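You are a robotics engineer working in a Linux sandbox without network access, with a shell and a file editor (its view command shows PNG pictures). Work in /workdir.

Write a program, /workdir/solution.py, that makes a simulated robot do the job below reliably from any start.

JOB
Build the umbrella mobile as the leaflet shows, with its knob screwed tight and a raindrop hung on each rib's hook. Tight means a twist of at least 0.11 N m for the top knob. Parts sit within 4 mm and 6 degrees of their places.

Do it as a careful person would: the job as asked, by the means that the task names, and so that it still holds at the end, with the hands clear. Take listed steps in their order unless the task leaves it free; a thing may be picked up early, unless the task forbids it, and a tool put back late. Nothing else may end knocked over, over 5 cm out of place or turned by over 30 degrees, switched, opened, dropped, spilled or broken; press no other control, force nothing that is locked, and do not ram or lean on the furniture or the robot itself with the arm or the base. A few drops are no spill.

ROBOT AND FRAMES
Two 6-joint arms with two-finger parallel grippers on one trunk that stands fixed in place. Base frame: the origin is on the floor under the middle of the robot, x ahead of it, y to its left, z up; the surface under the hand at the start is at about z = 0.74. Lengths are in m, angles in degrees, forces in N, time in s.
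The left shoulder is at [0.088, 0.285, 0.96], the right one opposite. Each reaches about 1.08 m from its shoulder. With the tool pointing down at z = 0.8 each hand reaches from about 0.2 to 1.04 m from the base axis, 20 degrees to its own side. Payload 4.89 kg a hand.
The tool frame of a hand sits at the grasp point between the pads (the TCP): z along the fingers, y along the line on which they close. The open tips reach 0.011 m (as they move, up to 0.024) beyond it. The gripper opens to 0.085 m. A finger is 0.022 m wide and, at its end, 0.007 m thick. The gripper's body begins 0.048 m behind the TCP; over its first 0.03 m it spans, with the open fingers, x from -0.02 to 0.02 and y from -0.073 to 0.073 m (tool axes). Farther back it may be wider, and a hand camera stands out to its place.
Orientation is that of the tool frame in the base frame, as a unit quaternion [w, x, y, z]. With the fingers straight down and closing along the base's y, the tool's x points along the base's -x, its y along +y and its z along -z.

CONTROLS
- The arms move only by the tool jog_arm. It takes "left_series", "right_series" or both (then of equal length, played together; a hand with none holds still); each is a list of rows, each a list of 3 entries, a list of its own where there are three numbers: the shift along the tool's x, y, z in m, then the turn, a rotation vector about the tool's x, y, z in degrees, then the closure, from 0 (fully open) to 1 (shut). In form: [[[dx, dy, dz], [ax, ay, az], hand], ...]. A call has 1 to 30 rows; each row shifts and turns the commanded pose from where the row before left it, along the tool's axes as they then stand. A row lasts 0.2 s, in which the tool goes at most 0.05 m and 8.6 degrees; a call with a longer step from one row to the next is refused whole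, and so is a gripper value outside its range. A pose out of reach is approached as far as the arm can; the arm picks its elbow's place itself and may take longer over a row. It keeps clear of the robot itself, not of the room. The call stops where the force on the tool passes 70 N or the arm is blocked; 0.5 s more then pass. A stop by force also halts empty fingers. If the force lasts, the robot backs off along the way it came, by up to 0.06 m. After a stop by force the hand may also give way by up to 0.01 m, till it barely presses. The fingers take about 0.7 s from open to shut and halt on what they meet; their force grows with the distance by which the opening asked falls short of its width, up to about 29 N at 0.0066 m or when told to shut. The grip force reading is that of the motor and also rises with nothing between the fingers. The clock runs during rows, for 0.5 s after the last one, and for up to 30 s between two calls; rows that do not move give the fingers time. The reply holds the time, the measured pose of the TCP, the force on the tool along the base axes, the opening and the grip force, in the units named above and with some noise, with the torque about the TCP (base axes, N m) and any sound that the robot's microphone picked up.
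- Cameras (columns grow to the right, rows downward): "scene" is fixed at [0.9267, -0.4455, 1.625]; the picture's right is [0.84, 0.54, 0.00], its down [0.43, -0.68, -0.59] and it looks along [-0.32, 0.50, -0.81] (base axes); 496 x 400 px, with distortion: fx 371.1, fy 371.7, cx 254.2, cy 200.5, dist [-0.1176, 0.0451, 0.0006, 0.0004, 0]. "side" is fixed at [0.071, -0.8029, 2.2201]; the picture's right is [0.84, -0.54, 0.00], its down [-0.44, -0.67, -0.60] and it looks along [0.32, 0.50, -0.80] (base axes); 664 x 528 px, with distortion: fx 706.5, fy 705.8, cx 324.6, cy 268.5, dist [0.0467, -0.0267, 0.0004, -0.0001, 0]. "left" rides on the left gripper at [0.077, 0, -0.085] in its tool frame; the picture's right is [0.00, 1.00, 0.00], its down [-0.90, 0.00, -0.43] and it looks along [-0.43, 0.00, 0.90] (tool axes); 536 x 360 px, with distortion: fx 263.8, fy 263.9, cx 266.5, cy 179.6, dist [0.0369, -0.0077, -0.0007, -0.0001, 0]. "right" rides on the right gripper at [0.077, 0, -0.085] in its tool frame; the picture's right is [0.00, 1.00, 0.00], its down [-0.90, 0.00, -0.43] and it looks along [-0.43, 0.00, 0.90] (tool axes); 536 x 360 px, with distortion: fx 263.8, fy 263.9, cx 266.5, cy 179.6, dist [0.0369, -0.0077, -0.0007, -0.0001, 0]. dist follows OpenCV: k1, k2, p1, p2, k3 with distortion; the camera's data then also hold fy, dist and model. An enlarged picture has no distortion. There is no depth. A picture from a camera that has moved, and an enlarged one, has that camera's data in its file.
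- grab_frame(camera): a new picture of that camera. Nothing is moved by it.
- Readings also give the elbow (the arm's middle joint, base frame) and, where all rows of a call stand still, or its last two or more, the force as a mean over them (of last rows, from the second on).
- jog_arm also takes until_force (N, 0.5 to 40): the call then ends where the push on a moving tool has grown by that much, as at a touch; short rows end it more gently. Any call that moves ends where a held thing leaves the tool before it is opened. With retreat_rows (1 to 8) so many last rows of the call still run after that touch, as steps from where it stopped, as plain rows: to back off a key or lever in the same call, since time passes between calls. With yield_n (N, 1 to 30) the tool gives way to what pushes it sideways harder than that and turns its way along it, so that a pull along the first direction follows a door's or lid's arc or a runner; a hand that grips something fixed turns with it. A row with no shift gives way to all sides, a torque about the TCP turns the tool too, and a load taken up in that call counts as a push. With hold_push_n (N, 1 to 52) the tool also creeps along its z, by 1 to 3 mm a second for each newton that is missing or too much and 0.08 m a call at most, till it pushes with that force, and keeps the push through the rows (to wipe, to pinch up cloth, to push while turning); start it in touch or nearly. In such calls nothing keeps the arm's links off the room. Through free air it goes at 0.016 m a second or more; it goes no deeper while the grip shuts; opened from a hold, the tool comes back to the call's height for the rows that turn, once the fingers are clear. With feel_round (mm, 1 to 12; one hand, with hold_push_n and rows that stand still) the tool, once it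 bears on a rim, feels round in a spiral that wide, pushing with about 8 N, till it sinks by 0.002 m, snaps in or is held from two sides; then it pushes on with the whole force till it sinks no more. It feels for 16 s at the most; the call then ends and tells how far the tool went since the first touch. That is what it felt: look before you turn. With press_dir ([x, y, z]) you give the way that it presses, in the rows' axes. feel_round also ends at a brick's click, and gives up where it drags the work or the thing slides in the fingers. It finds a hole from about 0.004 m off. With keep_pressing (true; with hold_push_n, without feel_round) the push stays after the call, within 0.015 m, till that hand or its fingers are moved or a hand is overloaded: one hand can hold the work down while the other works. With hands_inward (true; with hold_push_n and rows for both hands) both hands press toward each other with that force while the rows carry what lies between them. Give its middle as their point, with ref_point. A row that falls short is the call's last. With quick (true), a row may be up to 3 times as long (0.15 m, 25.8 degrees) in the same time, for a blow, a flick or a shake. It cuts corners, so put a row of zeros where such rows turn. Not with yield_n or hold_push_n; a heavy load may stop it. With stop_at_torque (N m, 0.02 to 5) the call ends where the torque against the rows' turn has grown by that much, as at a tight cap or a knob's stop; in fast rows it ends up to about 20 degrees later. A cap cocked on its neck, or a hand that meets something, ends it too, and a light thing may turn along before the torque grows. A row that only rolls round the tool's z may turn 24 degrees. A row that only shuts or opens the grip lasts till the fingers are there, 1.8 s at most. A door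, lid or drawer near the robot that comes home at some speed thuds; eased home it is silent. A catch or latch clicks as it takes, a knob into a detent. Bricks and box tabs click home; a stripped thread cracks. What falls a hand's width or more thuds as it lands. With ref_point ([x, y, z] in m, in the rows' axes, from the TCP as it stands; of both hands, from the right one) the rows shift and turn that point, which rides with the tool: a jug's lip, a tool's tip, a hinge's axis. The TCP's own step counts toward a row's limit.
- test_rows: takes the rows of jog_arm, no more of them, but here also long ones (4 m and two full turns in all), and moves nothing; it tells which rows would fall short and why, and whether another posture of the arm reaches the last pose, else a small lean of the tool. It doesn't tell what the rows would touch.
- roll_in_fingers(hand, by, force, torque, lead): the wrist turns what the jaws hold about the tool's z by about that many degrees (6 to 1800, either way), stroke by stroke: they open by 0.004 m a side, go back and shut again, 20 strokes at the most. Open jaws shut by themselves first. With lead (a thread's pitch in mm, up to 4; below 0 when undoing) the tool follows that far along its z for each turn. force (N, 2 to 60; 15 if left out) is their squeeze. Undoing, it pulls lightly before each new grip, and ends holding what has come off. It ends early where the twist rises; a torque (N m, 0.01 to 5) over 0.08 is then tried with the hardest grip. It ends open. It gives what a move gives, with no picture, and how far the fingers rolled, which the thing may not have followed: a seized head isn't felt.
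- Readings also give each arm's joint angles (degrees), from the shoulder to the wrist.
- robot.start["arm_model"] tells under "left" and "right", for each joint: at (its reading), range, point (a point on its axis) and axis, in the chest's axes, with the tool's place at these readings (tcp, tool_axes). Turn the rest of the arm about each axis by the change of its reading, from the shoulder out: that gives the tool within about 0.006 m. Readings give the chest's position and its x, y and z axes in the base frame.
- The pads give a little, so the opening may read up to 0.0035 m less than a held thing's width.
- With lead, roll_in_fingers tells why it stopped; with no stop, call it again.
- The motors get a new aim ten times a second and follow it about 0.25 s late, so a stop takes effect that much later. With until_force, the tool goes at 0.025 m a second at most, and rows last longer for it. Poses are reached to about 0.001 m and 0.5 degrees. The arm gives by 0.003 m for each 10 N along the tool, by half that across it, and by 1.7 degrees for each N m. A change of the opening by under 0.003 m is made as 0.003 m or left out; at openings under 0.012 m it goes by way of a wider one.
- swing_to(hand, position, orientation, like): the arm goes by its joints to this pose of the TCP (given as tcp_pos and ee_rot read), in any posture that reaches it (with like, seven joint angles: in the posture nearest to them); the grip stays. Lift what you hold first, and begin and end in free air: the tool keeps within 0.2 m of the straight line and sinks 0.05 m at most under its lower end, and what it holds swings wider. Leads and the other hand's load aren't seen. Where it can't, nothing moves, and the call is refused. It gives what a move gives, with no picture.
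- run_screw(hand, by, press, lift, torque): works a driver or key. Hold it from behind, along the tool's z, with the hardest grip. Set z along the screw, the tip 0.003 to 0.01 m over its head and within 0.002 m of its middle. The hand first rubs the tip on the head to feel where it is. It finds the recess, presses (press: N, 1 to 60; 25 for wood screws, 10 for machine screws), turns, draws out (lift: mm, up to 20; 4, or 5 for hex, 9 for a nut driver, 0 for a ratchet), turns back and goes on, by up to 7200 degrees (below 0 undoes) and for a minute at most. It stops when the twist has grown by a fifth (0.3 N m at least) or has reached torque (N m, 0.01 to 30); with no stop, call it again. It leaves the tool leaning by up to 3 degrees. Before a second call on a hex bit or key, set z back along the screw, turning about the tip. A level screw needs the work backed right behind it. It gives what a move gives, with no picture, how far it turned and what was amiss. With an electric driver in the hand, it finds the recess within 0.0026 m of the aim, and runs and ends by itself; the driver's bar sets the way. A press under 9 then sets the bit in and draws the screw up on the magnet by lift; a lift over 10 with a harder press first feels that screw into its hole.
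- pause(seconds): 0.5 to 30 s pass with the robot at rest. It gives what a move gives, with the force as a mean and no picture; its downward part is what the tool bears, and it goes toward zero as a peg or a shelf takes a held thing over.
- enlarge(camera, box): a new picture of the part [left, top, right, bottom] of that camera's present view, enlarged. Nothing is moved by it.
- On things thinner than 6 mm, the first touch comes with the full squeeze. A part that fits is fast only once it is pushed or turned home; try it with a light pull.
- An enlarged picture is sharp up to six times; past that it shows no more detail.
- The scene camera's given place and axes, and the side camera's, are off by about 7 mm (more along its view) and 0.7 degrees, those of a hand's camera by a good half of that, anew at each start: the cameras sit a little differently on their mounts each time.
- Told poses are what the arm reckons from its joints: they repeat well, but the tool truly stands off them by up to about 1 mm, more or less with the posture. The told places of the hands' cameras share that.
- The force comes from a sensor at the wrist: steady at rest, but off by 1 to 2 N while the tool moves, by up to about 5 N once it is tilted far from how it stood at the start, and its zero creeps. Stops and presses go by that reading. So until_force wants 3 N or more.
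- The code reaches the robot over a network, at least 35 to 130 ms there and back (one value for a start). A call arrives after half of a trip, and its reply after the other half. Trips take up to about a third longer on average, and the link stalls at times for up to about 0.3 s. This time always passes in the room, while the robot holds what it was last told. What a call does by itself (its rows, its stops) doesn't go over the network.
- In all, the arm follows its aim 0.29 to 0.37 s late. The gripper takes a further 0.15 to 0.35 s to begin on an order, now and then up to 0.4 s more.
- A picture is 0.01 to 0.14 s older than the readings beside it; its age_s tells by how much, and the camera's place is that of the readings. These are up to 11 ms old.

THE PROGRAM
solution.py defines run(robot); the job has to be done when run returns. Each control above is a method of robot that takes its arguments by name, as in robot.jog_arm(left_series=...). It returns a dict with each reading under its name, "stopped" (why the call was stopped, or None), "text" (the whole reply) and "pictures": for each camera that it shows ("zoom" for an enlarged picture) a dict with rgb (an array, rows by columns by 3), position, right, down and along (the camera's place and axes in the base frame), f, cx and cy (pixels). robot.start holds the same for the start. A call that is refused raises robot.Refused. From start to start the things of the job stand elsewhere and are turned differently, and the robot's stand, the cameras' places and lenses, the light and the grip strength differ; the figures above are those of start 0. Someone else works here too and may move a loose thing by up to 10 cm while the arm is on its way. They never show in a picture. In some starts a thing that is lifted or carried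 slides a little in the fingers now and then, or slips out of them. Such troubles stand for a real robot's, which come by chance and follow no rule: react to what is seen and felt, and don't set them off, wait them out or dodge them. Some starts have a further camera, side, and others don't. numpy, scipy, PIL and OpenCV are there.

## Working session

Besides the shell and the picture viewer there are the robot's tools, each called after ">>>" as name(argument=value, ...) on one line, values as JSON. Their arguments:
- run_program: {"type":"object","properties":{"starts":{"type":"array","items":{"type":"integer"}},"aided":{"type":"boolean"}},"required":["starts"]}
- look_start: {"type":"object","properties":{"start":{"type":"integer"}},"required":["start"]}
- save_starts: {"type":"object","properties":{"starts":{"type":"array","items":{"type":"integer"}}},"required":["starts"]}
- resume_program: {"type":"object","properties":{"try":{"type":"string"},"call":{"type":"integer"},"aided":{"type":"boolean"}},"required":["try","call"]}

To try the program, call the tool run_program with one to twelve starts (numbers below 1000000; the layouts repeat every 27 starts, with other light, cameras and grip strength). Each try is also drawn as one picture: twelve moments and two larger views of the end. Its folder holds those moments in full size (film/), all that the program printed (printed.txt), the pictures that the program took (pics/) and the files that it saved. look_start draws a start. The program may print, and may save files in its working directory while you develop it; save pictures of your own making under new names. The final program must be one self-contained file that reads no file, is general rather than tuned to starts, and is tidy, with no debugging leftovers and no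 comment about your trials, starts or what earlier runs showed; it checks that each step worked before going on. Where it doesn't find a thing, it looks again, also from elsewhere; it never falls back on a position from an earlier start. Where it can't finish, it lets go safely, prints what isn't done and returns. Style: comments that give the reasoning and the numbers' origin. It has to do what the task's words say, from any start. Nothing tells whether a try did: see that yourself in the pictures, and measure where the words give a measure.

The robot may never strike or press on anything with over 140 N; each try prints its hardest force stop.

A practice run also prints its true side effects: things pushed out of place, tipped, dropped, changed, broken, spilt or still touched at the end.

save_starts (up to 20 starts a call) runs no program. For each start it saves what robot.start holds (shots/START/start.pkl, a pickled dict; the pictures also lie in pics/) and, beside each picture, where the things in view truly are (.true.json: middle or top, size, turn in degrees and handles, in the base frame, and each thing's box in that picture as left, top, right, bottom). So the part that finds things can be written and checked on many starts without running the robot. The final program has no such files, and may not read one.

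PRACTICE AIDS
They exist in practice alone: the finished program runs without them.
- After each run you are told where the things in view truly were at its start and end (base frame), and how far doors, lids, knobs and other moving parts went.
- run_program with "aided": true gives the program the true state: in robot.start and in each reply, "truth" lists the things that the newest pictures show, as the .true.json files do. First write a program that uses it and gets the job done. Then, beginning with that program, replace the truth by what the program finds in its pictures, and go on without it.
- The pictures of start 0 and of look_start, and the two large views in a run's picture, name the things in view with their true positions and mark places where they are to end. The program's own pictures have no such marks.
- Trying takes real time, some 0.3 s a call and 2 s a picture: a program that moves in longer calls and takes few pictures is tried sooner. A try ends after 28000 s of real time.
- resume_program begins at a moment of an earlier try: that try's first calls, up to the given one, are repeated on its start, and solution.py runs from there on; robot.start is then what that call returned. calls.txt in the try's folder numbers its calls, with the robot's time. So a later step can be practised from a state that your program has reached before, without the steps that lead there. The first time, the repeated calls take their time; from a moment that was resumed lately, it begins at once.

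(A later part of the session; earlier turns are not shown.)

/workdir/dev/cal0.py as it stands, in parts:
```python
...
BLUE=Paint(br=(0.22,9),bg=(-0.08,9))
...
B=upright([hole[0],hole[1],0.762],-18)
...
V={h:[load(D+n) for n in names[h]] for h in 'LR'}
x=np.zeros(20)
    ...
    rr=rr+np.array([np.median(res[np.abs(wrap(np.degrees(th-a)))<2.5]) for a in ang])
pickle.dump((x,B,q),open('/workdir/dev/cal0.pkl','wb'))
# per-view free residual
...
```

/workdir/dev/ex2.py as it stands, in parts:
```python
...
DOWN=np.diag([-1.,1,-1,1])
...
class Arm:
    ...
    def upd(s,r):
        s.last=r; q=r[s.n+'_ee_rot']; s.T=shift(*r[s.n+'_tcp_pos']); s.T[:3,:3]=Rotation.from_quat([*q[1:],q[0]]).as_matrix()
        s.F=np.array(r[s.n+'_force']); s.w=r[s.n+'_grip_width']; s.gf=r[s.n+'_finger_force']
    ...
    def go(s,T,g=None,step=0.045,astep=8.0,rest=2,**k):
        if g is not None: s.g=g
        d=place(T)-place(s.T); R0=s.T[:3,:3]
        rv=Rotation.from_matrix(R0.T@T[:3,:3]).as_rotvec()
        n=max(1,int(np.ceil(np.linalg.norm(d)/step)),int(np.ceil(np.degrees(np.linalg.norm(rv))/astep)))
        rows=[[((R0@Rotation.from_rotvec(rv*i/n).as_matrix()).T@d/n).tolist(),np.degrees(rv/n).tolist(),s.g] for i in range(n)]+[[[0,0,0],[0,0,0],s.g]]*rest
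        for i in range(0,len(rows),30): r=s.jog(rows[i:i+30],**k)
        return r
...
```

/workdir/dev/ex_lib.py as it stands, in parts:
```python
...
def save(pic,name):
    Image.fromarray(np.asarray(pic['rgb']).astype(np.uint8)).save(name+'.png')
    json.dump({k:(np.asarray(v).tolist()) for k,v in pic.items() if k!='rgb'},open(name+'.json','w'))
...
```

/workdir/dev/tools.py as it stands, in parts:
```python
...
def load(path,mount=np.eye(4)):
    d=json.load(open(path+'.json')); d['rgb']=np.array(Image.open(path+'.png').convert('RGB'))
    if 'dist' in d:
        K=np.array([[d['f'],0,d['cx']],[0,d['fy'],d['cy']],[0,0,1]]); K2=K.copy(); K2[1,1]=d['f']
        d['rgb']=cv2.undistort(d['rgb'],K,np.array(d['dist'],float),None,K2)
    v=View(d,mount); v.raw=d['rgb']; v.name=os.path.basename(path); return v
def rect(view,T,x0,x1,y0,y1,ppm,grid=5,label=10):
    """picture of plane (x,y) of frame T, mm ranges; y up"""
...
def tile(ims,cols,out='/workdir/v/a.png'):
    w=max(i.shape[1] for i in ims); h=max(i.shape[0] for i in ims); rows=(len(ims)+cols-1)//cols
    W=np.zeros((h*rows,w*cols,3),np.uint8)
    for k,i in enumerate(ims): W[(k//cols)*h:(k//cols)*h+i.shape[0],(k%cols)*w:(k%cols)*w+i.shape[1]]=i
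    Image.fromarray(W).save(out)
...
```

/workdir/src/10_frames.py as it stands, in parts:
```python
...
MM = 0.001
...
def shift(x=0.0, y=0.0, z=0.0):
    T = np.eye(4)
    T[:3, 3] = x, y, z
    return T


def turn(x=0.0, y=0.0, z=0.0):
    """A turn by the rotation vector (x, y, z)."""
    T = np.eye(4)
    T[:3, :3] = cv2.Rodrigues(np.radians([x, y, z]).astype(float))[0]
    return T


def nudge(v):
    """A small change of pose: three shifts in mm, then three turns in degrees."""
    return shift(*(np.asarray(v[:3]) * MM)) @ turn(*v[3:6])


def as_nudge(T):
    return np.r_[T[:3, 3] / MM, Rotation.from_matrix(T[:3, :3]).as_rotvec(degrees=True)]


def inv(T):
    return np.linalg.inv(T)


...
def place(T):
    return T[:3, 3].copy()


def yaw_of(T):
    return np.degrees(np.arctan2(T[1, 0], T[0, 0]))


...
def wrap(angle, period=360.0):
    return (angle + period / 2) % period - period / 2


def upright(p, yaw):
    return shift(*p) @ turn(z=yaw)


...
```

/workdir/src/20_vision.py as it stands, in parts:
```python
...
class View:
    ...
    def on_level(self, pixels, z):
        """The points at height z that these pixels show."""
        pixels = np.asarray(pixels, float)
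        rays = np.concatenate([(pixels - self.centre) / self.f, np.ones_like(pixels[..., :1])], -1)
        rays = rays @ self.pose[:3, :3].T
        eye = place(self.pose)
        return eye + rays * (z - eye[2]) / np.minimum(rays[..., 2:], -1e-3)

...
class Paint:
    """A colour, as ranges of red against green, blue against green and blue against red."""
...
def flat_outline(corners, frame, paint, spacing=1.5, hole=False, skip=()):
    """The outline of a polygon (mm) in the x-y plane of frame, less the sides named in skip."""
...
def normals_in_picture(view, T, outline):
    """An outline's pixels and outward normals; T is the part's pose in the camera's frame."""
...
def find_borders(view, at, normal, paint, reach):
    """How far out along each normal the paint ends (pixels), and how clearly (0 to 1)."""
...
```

View /workdir/v/a.png

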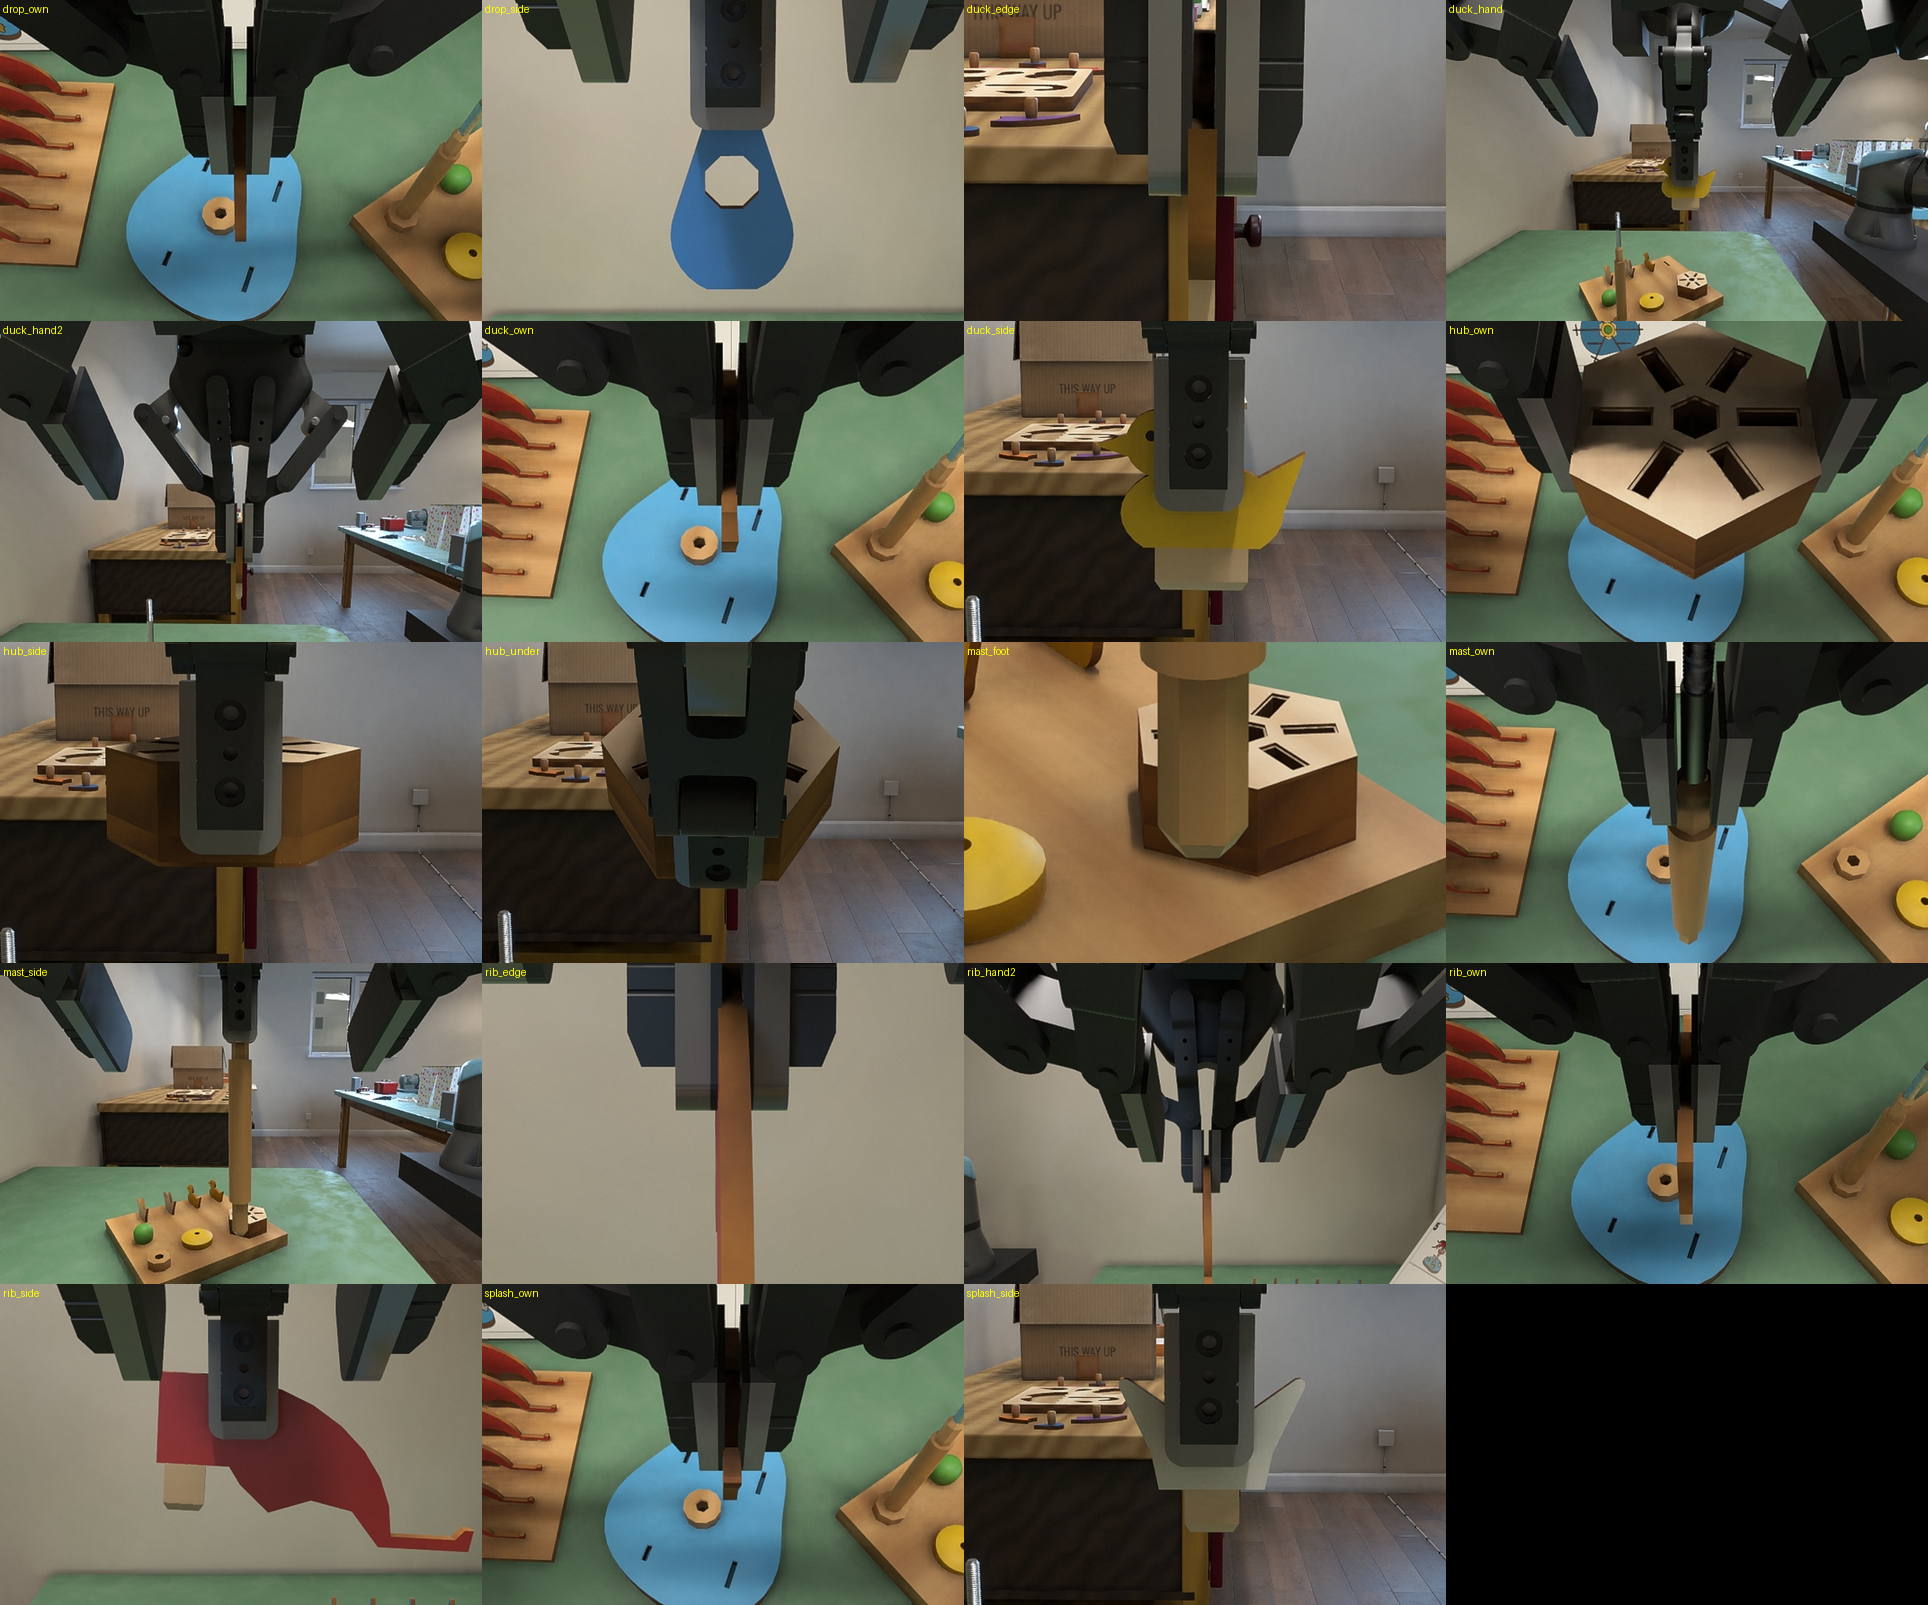

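```bash
cd /workdir; cat > dev/ex1.py <<'EOF'
import time
def run(robot):
    t0=time.time()
    R=Arm(robot,'right')
    cmd=R.T.copy()
    def mv(T,step=0.045,astep=8,rest=0,n_p=3):
        nonlocal cmd
        R.T=cmd; R.go(T,step=step,astep=astep,rest=rest); cmd=T
        out=[as_nudge(inv(T)@R.T)]
        for i in range(n_p):
            R.upd(robot.pause(seconds=.5)); out.append(as_nudge(inv(T)@R.T))
        print(' | '.join(' '.join('%.2f'%x for x in o) for o in out), R.last['time'], round(time.time()-t0,1))
    T=upright([0.6,-0.1,1.05],60)@DOWN
    mv(T); T=shift(z=-0.05)@T; mv(T)
    for d in ([0.3,0,0],[0,0.3,0],[-1,0,0],[0,-2,0],[5,5,0]):
        T=T@nudge(d+[0,0,0]); mv(T,n_p=1)
    T=T@turn(y=1); mv(T,n_p=1)
    T=T@turn(z=-120); mv(T,astep=20)
    T=shift(z=0.03)@T; mv(T,step=0.005)
    for i in range(3): print(robot.enlarge(camera='right',box=[0,0,536,360])['text'], round(time.time()-t0,1))
    print(robot.test_rows(right_series=[[[0,0,-0.1],[0,0,300],0]]))
EOF
cat src/10_frames.py dev/ex2.py dev/ex1.py > solution.py
```

```text
(no output)
```

>>> run_program(starts=[0,1,2])

```text
start 0: the program ran to its end; ended at 33 s after 32 calls; force stops 0; side effects: none; picture: runs/007_start0/film.png
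truly, at the start (base frame, m): puddle base middle [0.659, 0.022, 0.758], turned -18.0 degrees; plywood duck middle [0.6, -0.352, 0.772], turned -54.0 degrees; plywood duck middle [0.637, -0.326, 0.772], turned -54.0 degrees; plywood splash middle [0.674, -0.299, 0.772], turned -54.0 degrees; plywood splash middle [0.712, -0.272, 0.772], turned -54.0 degrees; mobile mast middle [0.653, -0.149, 0.849], turned -54.0 degrees; slotted hub middle [0.541, -0.246, 0.772], turned -54.0 degrees; umbrella rib middle [0.634, 0.234, 0.782], turned -92.0 degrees; hanging raindrop middle [0.639, 0.349, 0.781], turned -92.0 degrees; umbrella rib middle [0.67, 0.233, 0.782], turned -92.0 degrees; hanging raindrop middle [0.675, 0.348, 0.781], turned -92.0 degrees; umbrella rib middle [0.706, 0.231, 0.782], turned -92.0 degrees; hanging raindrop middle [0.711, 0.346, 0.781], turned -92.0 degrees; umbrella rib middle [0.742, 0.23, 0.782], turned -92.0 degrees; hanging raindrop middle [0.747, 0.345, 0.781], turned -92.0 degrees; umbrella rib middle [0.778, 0.228, 0.782], turned -92.0 degrees
truly, at the end (base frame, m): puddle base middle [0.659, 0.022, 0.758], turned -18.0 degrees; plywood duck middle [0.6, -0.352, 0.772], turned -54.0 degrees; plywood duck middle [0.637, -0.326, 0.772], turned -54.0 degrees; plywood splash middle [0.674, -0.299, 0.772], turned -54.0 degrees; plywood splash middle [0.712, -0.272, 0.772], turned -54.0 degrees; mobile mast middle [0.653, -0.149, 0.849], turned -54.0 degrees; slotted hub middle [0.541, -0.246, 0.772], turned -54.0 degrees; umbrella rib middle [0.634, 0.234, 0.782], turned -92.0 degrees; hanging raindrop middle [0.639, 0.349, 0.781], turned -92.0 degrees; umbrella rib middle [0.67, 0.233, 0.782], turned -92.0 degrees; hanging raindrop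 middle [0.675, 0.348, 0.781], turned -92.0 degrees; umbrella rib middle [0.706, 0.231, 0.782], turned -92.0 degrees; hanging raindrop middle [0.711, 0.346, 0.781], turned -92.0 degrees; umbrella rib middle [0.742, 0.23, 0.782], turned -92.0 degrees; hanging raindrop middle [0.747, 0.345, 0.781], turned -92.0 degrees; umbrella rib middle [0.778, 0.228, 0.782], turned -92.0 degrees
0.22 -0.01 -0.40 -0.31 0.08 0.10 | 0.27 0.07 -0.50 -0.26 -0.02 0.25 | 0.27 0.07 -0.40 -0.26 -0.02 0.25 | 0.27 0.07 -0.40 -0.26 -0.02 0.25 5.5 4.2
0.07 -0.27 -0.40 -0.26 -0.02 0.25 | 0.26 -0.15 -0.60 -0.26 -0.02 0.25 | 0.26 -0.15 -0.50 -0.26 -0.02 0.25 | 0.26 -0.15 -0.60 -0.26 -0.02 0.25 9.9 8.3
-0.04 -0.15 -0.60 -0.26 -0.02 0.25 | -0.04 -0.15 -0.50 -0.26 -0.02 0.25 11.9 10.9
-0.04 -0.45 -0.50 -0.26 -0.02 0.25 | -0.04 -0.45 -0.60 -0.26 -0.02 0.25 14.0 12.4
-0.44 0.13 -0.70 -0.26 -0.02 0.25 | -0.09 -0.07 -0.80 -0.26 -0.02 0.25 16.1 13.9
0.23 -0.11 -0.50 -0.26 -0.02 0.25 | 0.23 -0.11 -0.60 -0.26 -0.02 0.25 18.1 16.5
0.27 0.41 -0.20 -0.26 -0.02 0.25 | 0.22 0.33 -0.10 -0.26 -0.02 0.25 20.1 18.1
0.00 0.34 -0.30 -0.15 -0.29 0.15 | 0.04 0.20 -0.40 -0.15 -0.29 0.15 22.2 20.5
0.00 -0.07 -0.50 -0.05 0.16 0.00 | -0.10 -0.07 -0.50 -0.05 0.16 0.12 | 0.00 -0.07 -0.50 -0.05 0.16 0.12 | -0.10 -0.07 -0.50 -0.05 0.16 0.12 27.3 25.2
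0.10 0.23 -0.50 -0.05 0.16 0.12 | 0.20 0.34 -0.60 -0.05 0.16 0.12 | 0.20 0.34 -0.60 -0.05 0.16 0.12 | 0.20 0.34 -0.60 -0.05 0.16 0.12 32.7 29.9
1.01 times; it has an f, cx and cy of its own 31.4
1.01 times; it has an f, cx and cy of its own 32.4
1.01 times; it has an f, cx and cy of its own 33.3
{'stopped': None, 'text': 'every row is in reach', 'every row is in reach': '', 'pictures': {}}

start 1: the program ran to its end; ended at 34 s after 32 calls; force stops 0; side effects: none; picture: runs/007_start1/film.png
truly, at the start (base frame, m): puddle base middle [0.747, -0.039, 0.758], turned 6.0 degrees; plywood duck middle [0.673, -0.347, 0.772], turned -87.0 degrees; plywood duck middle [0.719, -0.345, 0.772], turned -87.0 degrees; plywood splash middle [0.765, -0.342, 0.772], turned -87.0 degrees; plywood splash middle [0.811, -0.339, 0.772], turned -87.0 degrees; mobile mast middle [0.828, -0.204, 0.849], turned -87.0 degrees; slotted hub middle [0.681, -0.226, 0.772], turned -87.0 degrees; umbrella rib middle [0.541, 0.255, 0.782], turned -118.0 degrees; hanging raindrop middle [0.596, 0.356, 0.781], turned -118.0 degrees; umbrella rib middle [0.573, 0.238, 0.782], turned -118.0 degrees; hanging raindrop middle [0.627, 0.339, 0.781], turned -118.0 degrees; umbrella rib middle [0.604, 0.221, 0.782], turned -118.0 degrees; hanging raindrop middle [0.659, 0.322, 0.781], turned -118.0 degrees; umbrella rib middle [0.636, 0.204, 0.782], turned -118.0 degrees; hanging raindrop middle [0.691, 0.305, 0.781], turned -118.0 degrees; umbrella rib middle [0.668, 0.186, 0.782], turned -118.0 degrees
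truly, at the end (base frame, m): puddle base middle [0.747, -0.039, 0.758], turned 6.0 degrees; plywood duck middle [0.673, -0.347, 0.772], turned -87.0 degrees; plywood duck middle [0.719, -0.345, 0.772], turned -87.0 degrees; plywood splash middle [0.765, -0.342, 0.772], turned -87.0 degrees; plywood splash middle [0.811, -0.339, 0.772], turned -87.0 degrees; mobile mast middle [0.828, -0.204, 0.849], turned -87.0 degrees; slotted hub middle [0.681, -0.226, 0.772], turned -87.0 degrees; umbrella rib middle [0.541, 0.255, 0.782], turned -118.0 degrees; hanging raindrop middle [0.596, 0.356, 0.781], turned -118.0 degrees; umbrella rib middle [0.573, 0.238, 0.782], turned -118.0 degrees; hanging raindrop middle [0.627, 0.339, 0.781], turned -118.0 degrees; umbrella rib middle [0.604, 0.221, 0.782], turned -118.0 degrees; hanging raindrop middle [0.659, 0.322, 0.781], turned -118.0 degrees; umbrella rib middle [0.636, 0.204, 0.782], turned -118.0 degrees; hanging raindrop middle [0.691, 0.305, 0.781], turned -118.0 degrees; umbrella rib middle [0.668, 0.186, 0.782], turned -118.0 degrees
0.04 -0.14 -0.50 -0.06 0.10 0.16 | 0.12 -0.19 -0.50 -0.06 0.10 0.25 | 0.12 -0.19 -0.50 -0.06 0.10 0.25 | 0.12 -0.19 -0.50 -0.06 0.10 0.25 5.7 4.5
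0.04 -0.14 -0.50 -0.06 0.10 0.25 | 0.09 -0.05 -0.60 -0.06 0.10 0.25 | 0.09 -0.05 -0.50 -0.06 0.10 0.25 | 0.09 -0.05 -0.50 -0.06 0.10 0.25 10.2 8.6
-0.21 -0.05 -0.50 -0.06 0.10 0.25 | -0.21 -0.05 -0.60 -0.06 0.10 0.25 12.3 11.1
-0.21 -0.35 -0.60 -0.06 0.10 0.25 | -0.21 -0.35 -0.60 -0.06 0.10 0.25 14.4 12.6
0.11 0.27 -0.40 -0.06 0.10 0.25 | 0.11 0.27 -0.50 -0.06 0.10 0.25 16.4 14.5
0.06 -0.01 -0.30 -0.06 0.10 0.25 | -0.25 0.05 -0.20 -0.06 0.10 0.25 18.5 17.2
-0.10 0.17 -0.20 -0.06 0.10 0.25 | -0.29 0.04 -0.30 -0.06 0.10 0.25 20.6 18.7
-0.47 -0.08 -0.41 -0.05 -0.23 0.15 | -0.42 0.01 -0.31 -0.05 -0.23 0.15 22.7 21.1
0.20 -0.47 -0.51 -0.05 0.16 -0.23 | 0.20 -0.37 -0.51 0.06 0.16 -0.11 | 0.20 -0.37 -0.51 0.06 0.16 -0.11 | 0.20 -0.37 -0.51 0.06 0.16 -0.11 28.0 25.8
-0.40 -0.26 -1.00 0.06 0.16 -0.11 | -0.30 -0.36 -0.90 0.06 0.16 -0.11 | -0.30 -0.36 -1.00 0.06 0.16 -0.11 | -0.30 -0.36 -0.90 0.06 0.16 -0.11 33.5 30.6
1.01 times; it has an f, cx and cy of its own 33.2
1.01 times; it has an f, cx and cy of its own 34.3
1.01 times; it has an f, cx and cy of its own 35.4
{'stopped': None, 'text': 'every row is in reach', 'every row is in reach': '', 'pictures': {}}

start 2: the program ran to its end; ended at 32 s after 32 calls; force stops 0; side effects: none; picture: runs/007_start2/film.png
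truly, at the start (base frame, m): puddle base middle [0.715, -0.019, 0.758], turned -10.0 degrees; plywood duck middle [0.654, -0.343, 0.772], turned -94.0 degrees; plywood duck middle [0.699, -0.346, 0.772], turned -94.0 degrees; plywood splash middle [0.745, -0.349, 0.772], turned -94.0 degrees; plywood splash middle [0.791, -0.352, 0.772], turned -94.0 degrees; mobile mast middle [0.825, -0.221, 0.849], turned -94.0 degrees; slotted hub middle [0.677, -0.224, 0.772], turned -94.0 degrees; umbrella rib middle [0.573, 0.19, 0.782], turned -63.0 degrees; hanging raindrop middle [0.521, 0.293, 0.781], turned -63.0 degrees; umbrella rib middle [0.605, 0.206, 0.782], turned -63.0 degrees; hanging raindrop middle [0.553, 0.309, 0.781], turned -63.0 degrees; umbrella rib middle [0.637, 0.223, 0.782], turned -63.0 degrees; hanging raindrop middle [0.585, 0.325, 0.781], turned -63.0 degrees; umbrella rib middle [0.669, 0.239, 0.782], turned -63.0 degrees; hanging raindrop middle [0.617, 0.341, 0.781], turned -63.0 degrees; umbrella rib middle [0.701, 0.255, 0.782], turned -63.0 degrees
truly, at the end (base frame, m): puddle base middle [0.715, -0.019, 0.758], turned -10.0 degrees; plywood duck middle [0.654, -0.343, 0.772], turned -94.0 degrees; plywood duck middle [0.699, -0.346, 0.772], turned -94.0 degrees; plywood splash middle [0.745, -0.349, 0.772], turned -94.0 degrees; plywood splash middle [0.791, -0.352, 0.772], turned -94.0 degrees; mobile mast middle [0.825, -0.221, 0.849], turned -94.0 degrees; slotted hub middle [0.677, -0.224, 0.772], turned -94.0 degrees; umbrella rib middle [0.573, 0.19, 0.782], turned -63.0 degrees; hanging raindrop middle [0.521, 0.293, 0.781], turned -63.0 degrees; umbrella rib middle [0.605, 0.206, 0.782], turned -63.0 degrees; hanging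 raindrop middle [0.553, 0.309, 0.781], turned -63.0 degrees; umbrella rib middle [0.637, 0.223, 0.782], turned -63.0 degrees; hanging raindrop middle [0.585, 0.325, 0.781], turned -63.0 degrees; umbrella rib middle [0.669, 0.239, 0.782], turned -63.0 degrees; hanging raindrop middle [0.617, 0.341, 0.781], turned -63.0 degrees; umbrella rib middle [0.701, 0.255, 0.782], turned -63.0 degrees
-0.07 0.27 -0.10 -0.21 0.14 -0.10 | 0.06 0.31 -0.20 -0.21 0.14 -0.10 | 0.06 0.31 -0.20 -0.21 0.14 -0.10 | 0.06 0.31 -0.20 -0.21 0.14 -0.10 5.5 4.4
-0.30 0.29 -0.50 -0.21 0.14 -0.10 | -0.21 0.24 -0.60 -0.21 0.14 -0.10 | -0.21 0.24 -0.50 -0.21 0.14 -0.00 | -0.21 0.24 -0.50 -0.21 0.14 -0.00 9.8 9.1
-0.51 0.24 -0.50 -0.21 0.14 -0.00 | -0.51 0.24 -0.50 -0.21 0.14 -0.10 11.8 11.5
-0.46 0.02 -0.50 -0.21 0.14 -0.10 | -0.51 -0.06 -0.50 -0.21 0.14 -0.00 13.8 12.9
0.49 -0.06 -0.50 -0.21 0.14 -0.00 | 0.49 -0.06 -0.50 -0.21 0.14 -0.00 15.8 14.8
0.10 -0.15 -0.40 -0.21 0.14 -0.10 | -0.04 -0.18 -0.50 -0.21 0.14 -0.10 17.8 16.8
0.11 -0.07 0.20 -0.21 0.14 -0.10 | 0.02 -0.02 0.10 -0.21 0.14 -0.10 19.8 18.5
-0.08 -0.19 -0.00 0.14 0.14 -0.00 | -0.12 -0.06 0.10 0.14 0.14 -0.00 21.8 20.0
0.11 -0.07 -0.00 0.06 -0.19 0.23 | 0.21 -0.07 -0.00 0.06 -0.19 0.23 | 0.21 -0.07 -0.00 0.06 -0.19 0.23 | 0.21 -0.07 -0.00 0.06 -0.19 0.23 26.9 24.6
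-0.09 0.03 0.00 0.06 -0.19 0.23 | 0.01 0.02 0.10 0.06 -0.19 0.23 | 0.01 0.02 0.10 0.06 -0.19 0.23 | 0.01 0.02 0.10 0.06 -0.19 0.23 32.2 29.7
1.01 times; it has an f, cx and cy of its own 31.8
1.01 times; it has an f, cx and cy of its own 32.8
1.01 times; it has an f, cx and cy of its own 33.6
{'stopped': None, 'text': 'every row is in reach', 'every row is in reach': '', 'pictures': {}}
```

```bash
cd /workdir; ls -ld --time-style=full-iso runs/*; cat runs/007_start0/printed.txt | cut -c1-600
```

```text
drwxr-xr-x 4 agent agent 4096 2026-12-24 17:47:08.871032868 +0000 runs/002_start0
drwxr-xr-x 4 agent agent 4096 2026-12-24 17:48:46.979037006 +0000 runs/003_start0
drwxr-xr-x 4 agent agent 4096 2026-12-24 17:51:03.051042745 +0000 runs/004_start0
drwxr-xr-x 4 agent agent 4096 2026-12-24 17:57:17.455058537 +0000 runs/005_start0
drwxr-xr-x 4 agent agent 4096 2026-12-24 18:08:01.143085686 +0000 runs/006_start0
drwxr-xr-x 4 agent agent 4096 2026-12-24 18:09:50.971090319 +0000 runs/007_start0
drwxr-xr-x 4 agent agent 4096 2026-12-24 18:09:52.927090401 +0000 runs/007_start1
drwxr-xr-x 4 agent agent 4096 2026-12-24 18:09:56.107090535 +0000 runs/007_start2
0.22 -0.01 -0.40 -0.31 0.08 0.10 | 0.27 0.07 -0.50 -0.26 -0.02 0.25 | 0.27 0.07 -0.40 -0.26 -0.02 0.25 | 0.27 0.07 -0.40 -0.26 -0.02 0.25 5.5 4.2
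0.07 -0.27 -0.40 -0.26 -0.02 0.25 | 0.26 -0.15 -0.60 -0.26 -0.02 0.25 | 0.26 -0.15 -0.50 -0.26 -0.02 0.25 | 0.26 -0.15 -0.60 -0.26 -0.02 0.25 9.9 8.3
-0.04 -0.15 -0.60 -0.26 -0.02 0.25 | -0.04 -0.15 -0.50 -0.26 -0.02 0.25 11.9 10.9
-0.04 -0.45 -0.50 -0.26 -0.02 0.25 | -0.04 -0.45 -0.60 -0.26 -0.02 0.25 14.0 12.4
-0.44 0.13 -0.70 -0.26 -0.02 0.25 | -0.09 -0.07 -0.80 -0.26 -0.02 0.25 16.1 13.9
0.23 -0.11 -0.50 -0.26 -0.02 0.25 | 0.23 -0.11 -0.60 -0.26 -0.02 0.25 18.1 16.5
0.27 0.41 -0.20 -0.26 -0.02 0.25 | 0.22 0.33 -0.10 -0.26 -0.02 0.25 20.1 18.1
0.00 0.34 -0.30 -0.15 -0.29 0.15 | 0.04 0.20 -0.40 -0.15 -0.29 0.15 22.2 20.5
0.00 -0.07 -0.50 -0.05 0.16 0.00 | -0.10 -0.07 -0.50 -0.05 0.16 0.12 | 0.00 -0.07 -0.50 -0.05 0.16 0.12 | -0.10 -0.07 -0.50 -0.05 0.16 0.12 27.3 25.2
0.10 0.23 -0.50 -0.05 0.16 0.12 | 0.20 0.34 -0.60 -0.05 0.16 0.12 | 0.20 0.34 -0.60 -0.05 0.16 0.12 | 0.20 0.34 -0.60 -0.05 0.16 0.12 32.7 29.9
1.01 times; it has an f, cx and cy of its own 31.4
1.01 times; it has an f, cx and cy of its own 32.4
1.01 times; it has an f, cx and cy of its own 33.3
{'stopped': None, 'text': 'every row is in reach', 'every row is in reach': '', 'pictures': {}}
```

```bash
cd /workdir; cat > dev/cal1.py <<'EOF'
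exec(open('/workdir/dev/cal0.py').read().split("pickle.dump")[0].replace('print(','(lambda *a:0)('))
D4='/workdir/runs/004_start0/'; D6='/workdir/runs/006_start0/'
VV=[(h,v) for h in 'LR' for v in V[h] if v.name!='Rb2']+[('L',load(D4+n)) for n in ('b0','b2')]+[(h,load(D6+h+'d%d'%i)) for h in 'LR' for i in range(4)]
def poses2(x):
    out=[]
    for h,v in VV:
        k=0 if h=='L' else 10
        S=np.diag([1+x[20]/100]*3+[1])
        out.append(inv(v.told@nudge(x[k+4:k+10]))@B@nudge([*x[k:k+3],0,0,x[k+3]])@S)
    return out
y,sh=fit([(v,O) for h,v in VV],poses2,[10,10,10,3,6,6,15,1,1,1]*2+[3],reaches=(3,2,1,1,1),start=np.r_[x,0])
print(y[:20].reshape(2,10),y[20:],sh)
print(np.ptp(O.points,axis=0)*(1+y[20]/100)*1000)
res=[fit([(v,O)],lambda y:[T@nudge([*y[:3],0,0,y[3]])],[3,3,3,1],reaches=(2,1))[0] for (h,v),T in zip(VV,poses2(y))]
print(np.array(res)[:,:3].T.round(2))
Bl=B@nudge([*y[:3],0,0,y[3]]); Br=B@nudge([*y[10:13],0,0,y[13]])
ML=nudge(y[4:10]); MR=nudge(y[14:20])
pts=[]
for (h,v),T in zip(VV,poses2(y)):
    at,n=normals_in_picture(v,T,O); off,sc=find_borders(v,at,n,BLUE,4)
    b=(at+off[:,None]*n)[sc>0.5]; v.pose=inv(T); pts.append(v.on_level(b,0)[:,:2]/MM*(1+y[20]/100))
pickle.dump(dict(Bl=Bl,Br=Br,ML=ML,MR=MR,q=np.concatenate(pts)),open('/workdir/dev/cal1.pkl','wb'))
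print(place(Bl),yaw_of(Bl))
v=load(D6+'Ld3',ML); v2=load(D4+'b0',ML); v3=load(D4+'b1',ML)
tile([rect(v2,Bl,-100,110,-90,95,4.5),rect(v3,Bl@shift(z=0.014),-22,22,-22,22,19,grid=2,label=4)],2)
EOF
python3 dev/cal1.py
```

```text
[[-0.1    0.098  0.167 -0.039 -1.293  1.56  -7.014  0.218  0.277  0.075]
 [-0.708  0.548  1.002  0.042  2.702  2.962  4.288  0.022 -0.217  0.205]] [2.522] [0.895 0.964 1.    1.    1.    1.    1.    0.858 0.884 1.    0.993 0.891 0.938 1.    0.902 0.913 0.811 0.847 0.818 0.865 0.771 0.789 0.804]
[195.716 164.451   0.   ]
[[-0.07  0.1  -0.02  0.13  0.06  0.05 -0.07 -0.03  0.08 -0.01  0.12  0.04  0.04 -0.09  0.03  0.05  0.05 -0.06  0.11  0.05  0.09 -0.05 -0.08]
 [ 0.04 -0.05  0.18 -0.04 -0.08  0.07  0.08  0.02 -0.14 -0.01 -0.04 -0.04 -0.15 -0.16  0.13  0.01 -0.02 -0.16 -0.33 -0.    0.06  0.02  0.05]
 [ 0.03  0.13 -0.14 -0.05 -0.13  0.14  0.11 -0.28  0.12  0.08  0.06  0.07 -0.36  0.16 -0.04  0.03  0.05  0.04  0.06 -0.13 -0.02  0.14  0.1 ]]
[0.651 0.021 0.762] -18.038603553812955
```

View /workdir/v/a.png

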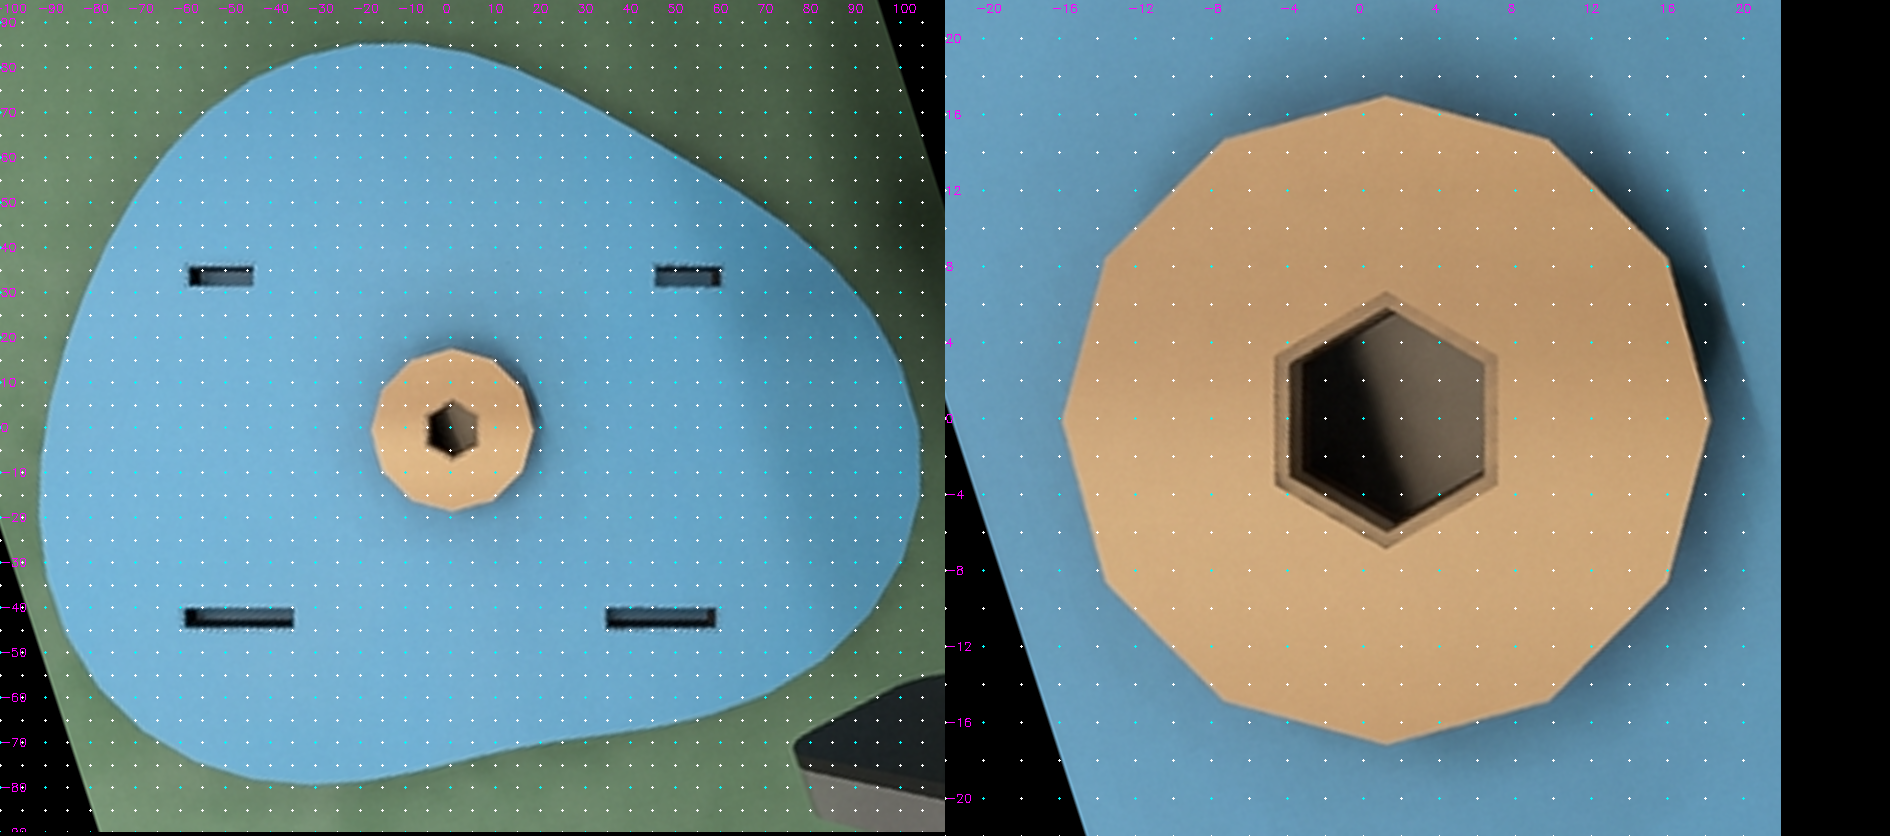

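```bash
cd /workdir; cat > dev/cal2.py <<'EOF'
exec(open('/workdir/dev/tools.py').read())
import pickle
C=pickle.load(open('/workdir/dev/cal1.pkl','rb')); Bl,Br,ML,MR,q=[C[k] for k in ('Bl','Br','ML','MR','q')]
D4,D5,D6=['/workdir/runs/00%d_start0/'%i for i in (4,5,6)]
BLUE=Paint(br=(0.22,9),bg=(-0.08,9)); WOOD=Paint(br=(-1.1,-0.25),rg=(0.02,0.6))
def ngon(n,r,a0=0): a=np.radians(a0+np.arange(n)*360/n); return np.c_[r*np.cos(a),r*np.sin(a)]
def box(x0,x1,y0,y1): return np.array([(x0,y0),(x1,y0),(x1,y1),(x0,y1)],float)
def scl(a,b): return np.diag([a,b,1,1.])
EOF
cat > dev/t.py <<'EOF'
exec(open('/workdir/dev/cal2.py').read())
th=np.arctan2(q[:,1],q[:,0])%(2*np.pi); r=np.hypot(*q.T)
ang=np.radians(np.arange(0,360,2.)); rr=np.array([np.median(r[np.abs(wrap(np.degrees(th-a)))<1]) for a in ang])
O=flat_outline(np.c_[rr*np.cos(ang),rr*np.sin(ang)],np.eye(4),BLUE,spacing=2.)
VV=[]
for v,B in [(load(D5+'Lb%d'%i,ML),Bl) for i in (0,1,3,5,7)]+[(load(D5+'Rb%d'%i,MR),Br) for i in (0,1,3,5,7)]+[(load(D6+'Ld3',ML),Bl),(load(D6+'Rd3',MR),Br),(load(D4+'b0',ML),Bl)]:
    T=inv(v.pose)@B; y,sh=fit([(v,O)],lambda y:[T@nudge([*y[:3],0,0,y[3]])],[3,3,3,1],reaches=(2,1)); VV.append((v,T@nudge([*y[:3],0,0,y[3]])))
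col=flat_outline(ngon(12,17),np.eye(4),WOOD,spacing=1)
x,sh=fit([(v,col) for v,T in VV],lambda x:[T@nudge([x[0],x[1],14+x[2],0,0,x[3]])@scl(1+x[4]/17,1+x[4]/17) for v,T in VV],[3,3,3,3,3],reaches=(2,1,1)); print('collar',x,sh)
cx,cy=x[:2]
for n in ('Lc0','Lc3'):
    v=load(D5+n,ML); print(n,fit([(v,col)],lambda y:[inv(v.pose)@Bl@nudge([y[0],y[1],14,0,0,0])],[3,3],reaches=(2,1,1)))
for (sx,sy,l) in ((47,-42,24.4),(-47,-42,24.4),(52,34,14.4),(-52,34,14.4)):
    S=flat_outline(box(-l/2-.5,l/2+.5,-2.6,2.6),np.eye(4),BLUE,spacing=.7,hole=True)
    x,sh=fit([(v,S) for v,T in VV],lambda x:[T@nudge([sx+x[0],sy+x[1],0,0,0,x[2]])@scl(1+x[3]/(l+1),1+x[4]/5.2) for v,T in VV],[3,3,3,3,3],reaches=(2,1,1)); print('slot',sx+x[0]-cx,sy+x[1]-cy,x[2:])
q2=q-[cx,cy]; th=np.arctan2(q2[:,1],q2[:,0]); r=np.hypot(*q2.T)
for K in (3,5,7,9):
    A=np.c_[np.ones_like(th),*[f(k*th) for k in range(1,K+1) for f in (np.cos,np.sin)]]
    c=np.linalg.lstsq(A,r,rcond=None)[0]; print(K,c.round(2),np.std(A@c-r))
res=A@c-r
for n in range(24,66,2): print(n,round(abs(np.mean(res*np.exp(1j*n*th))),3),end='; ')
# flats
F=turn(x=90)
def side(n,mount,T,*a,**k): return rect(load(D6+n,mount),T,*a,**k)
S=shift(0.55,0,1.05)
ims=[side('duck_side',ML,S@shift(y=.002)@F,-32,32,-50,8,11,grid=2,label=10),side('splash_side',ML,S@shift(y=.002)@F,-32,32,-50,8,11,grid=2,label=10),side('drop_side',MR,S@shift(y=-.002)@F,-25,20,-73,-15,11,grid=2,label=10)]
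tile(ims,3)
EOF
python3 dev/t.py
```

```text
collar [ 1.138 -0.237 -0.151  0.055  0.099] [0.991 1.    1.    1.    1.    0.972 1.    1.    1.    1.    1.    1.    1.   ]
Lc0 (array([ 1.209, -0.038]), array([0.991]))
Lc3 (array([ 1.434, -0.327]), array([1.]))
slot 45.79418511702329 -41.93175220150707 [ 0.097 -0.933 -0.67 ]
slot -47.89335600007457 -41.948679545674835 [-0.023 -1.003 -0.585]
slot 51.793723567486 33.909327634575085 [ 0.047 -0.928 -0.724]
slot -52.02470820167877 33.871313237757505 [ 0.055 -0.936 -0.609]
3 [87.96 -0.03  0.02  8.9  -0.02  6.03 -5.06] 0.1622845308426788
5 [87.96 -0.03  0.02  8.9  -0.02  6.03 -5.06  0.01  0.    0.01 -0.01] 0.16178629208922743
7 [87.96 -0.03  0.02  8.9  -0.02  6.03 -5.06  0.01  0.    0.01 -0.01  0.   -0.01  0.   -0.  ] 0.16161385143970633
9 [87.96 -0.03  0.02  8.9  -0.02  6.03 -5.06  0.01  0.    0.01 -0.01  0.   -0.01  0.   -0.   -0.    0.   -0.   -0.  ] 0.1615675840052734
24 0.003; 26 0.0; 28 0.002; 30 0.001; 32 0.003; 34 0.003; 36 0.001; 38 0.002; 40 0.005; 42 0.021; 44 0.006; 46 0.006; 48 0.016; 50 0.006; 52 0.003; 54 0.001; 56 0.002; 58 0.001; 60 0.0; 62 0.001; 64 0.0; 
```

View /workdir/v/a.png

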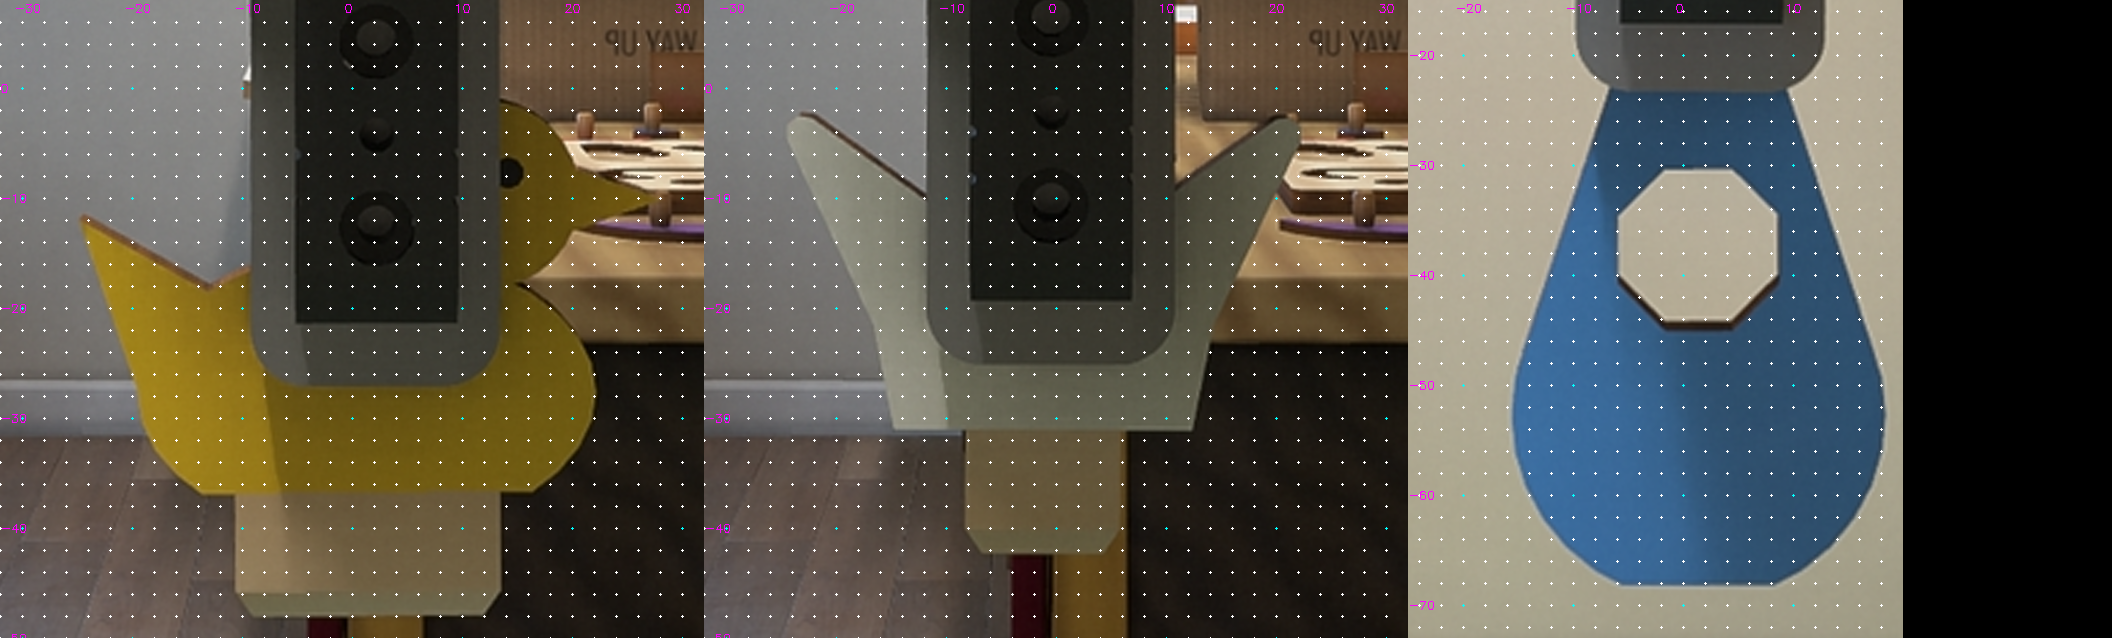

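```bash
cd /workdir; cat > dev/t.py <<'EOF'
exec(open('/workdir/dev/cal2.py').read())
F=turn(x=90); S=shift(0.55,0,1.05)
dz=shift(*(place(Br)-place(Bl)))
a=rect(load(D4+'t3',MR),dz@upright([0.6,-0.352,0.76],-54)@shift(y=-.002)@F,-30,30,-4,40,11,grid=2)
b=rect(load(D4+'t4',MR),dz@upright([0.674,-0.299,0.76],-54)@shift(y=-.002)@F,-30,30,-4,40,11,grid=2)
c=rect(load(D4+'k2',ML),upright([0.639,0.349,0.748],-92)@shift(y=-.002)@F,-22,22,16,70,11,grid=2)
d=rect(load(D6+'rib_side',MR),S@shift(y=-.002)@turn(z=180)@F,-40,80,-62,0,11,grid=2)
W=np.zeros((600+690,1810,3),np.uint8); W[:a.shape[0],:660]=a; W[:b.shape[0],660:1320]=b; W[:c.shape[0],1320:1320+c.shape[1]]=c; W[600:600+d.shape[0],:d.shape[1]]=d
e=rect(load(D6+'mast_foot',ML),S@F,-14,14,-172,-135,16,grid=2,label=4); W[600:600+e.shape[0],1330:1330+e.shape[1]]=e
Image.fromarray(W).save('v/a.png')
EOF
python3 dev/t.py
```

```text
(no output)
```

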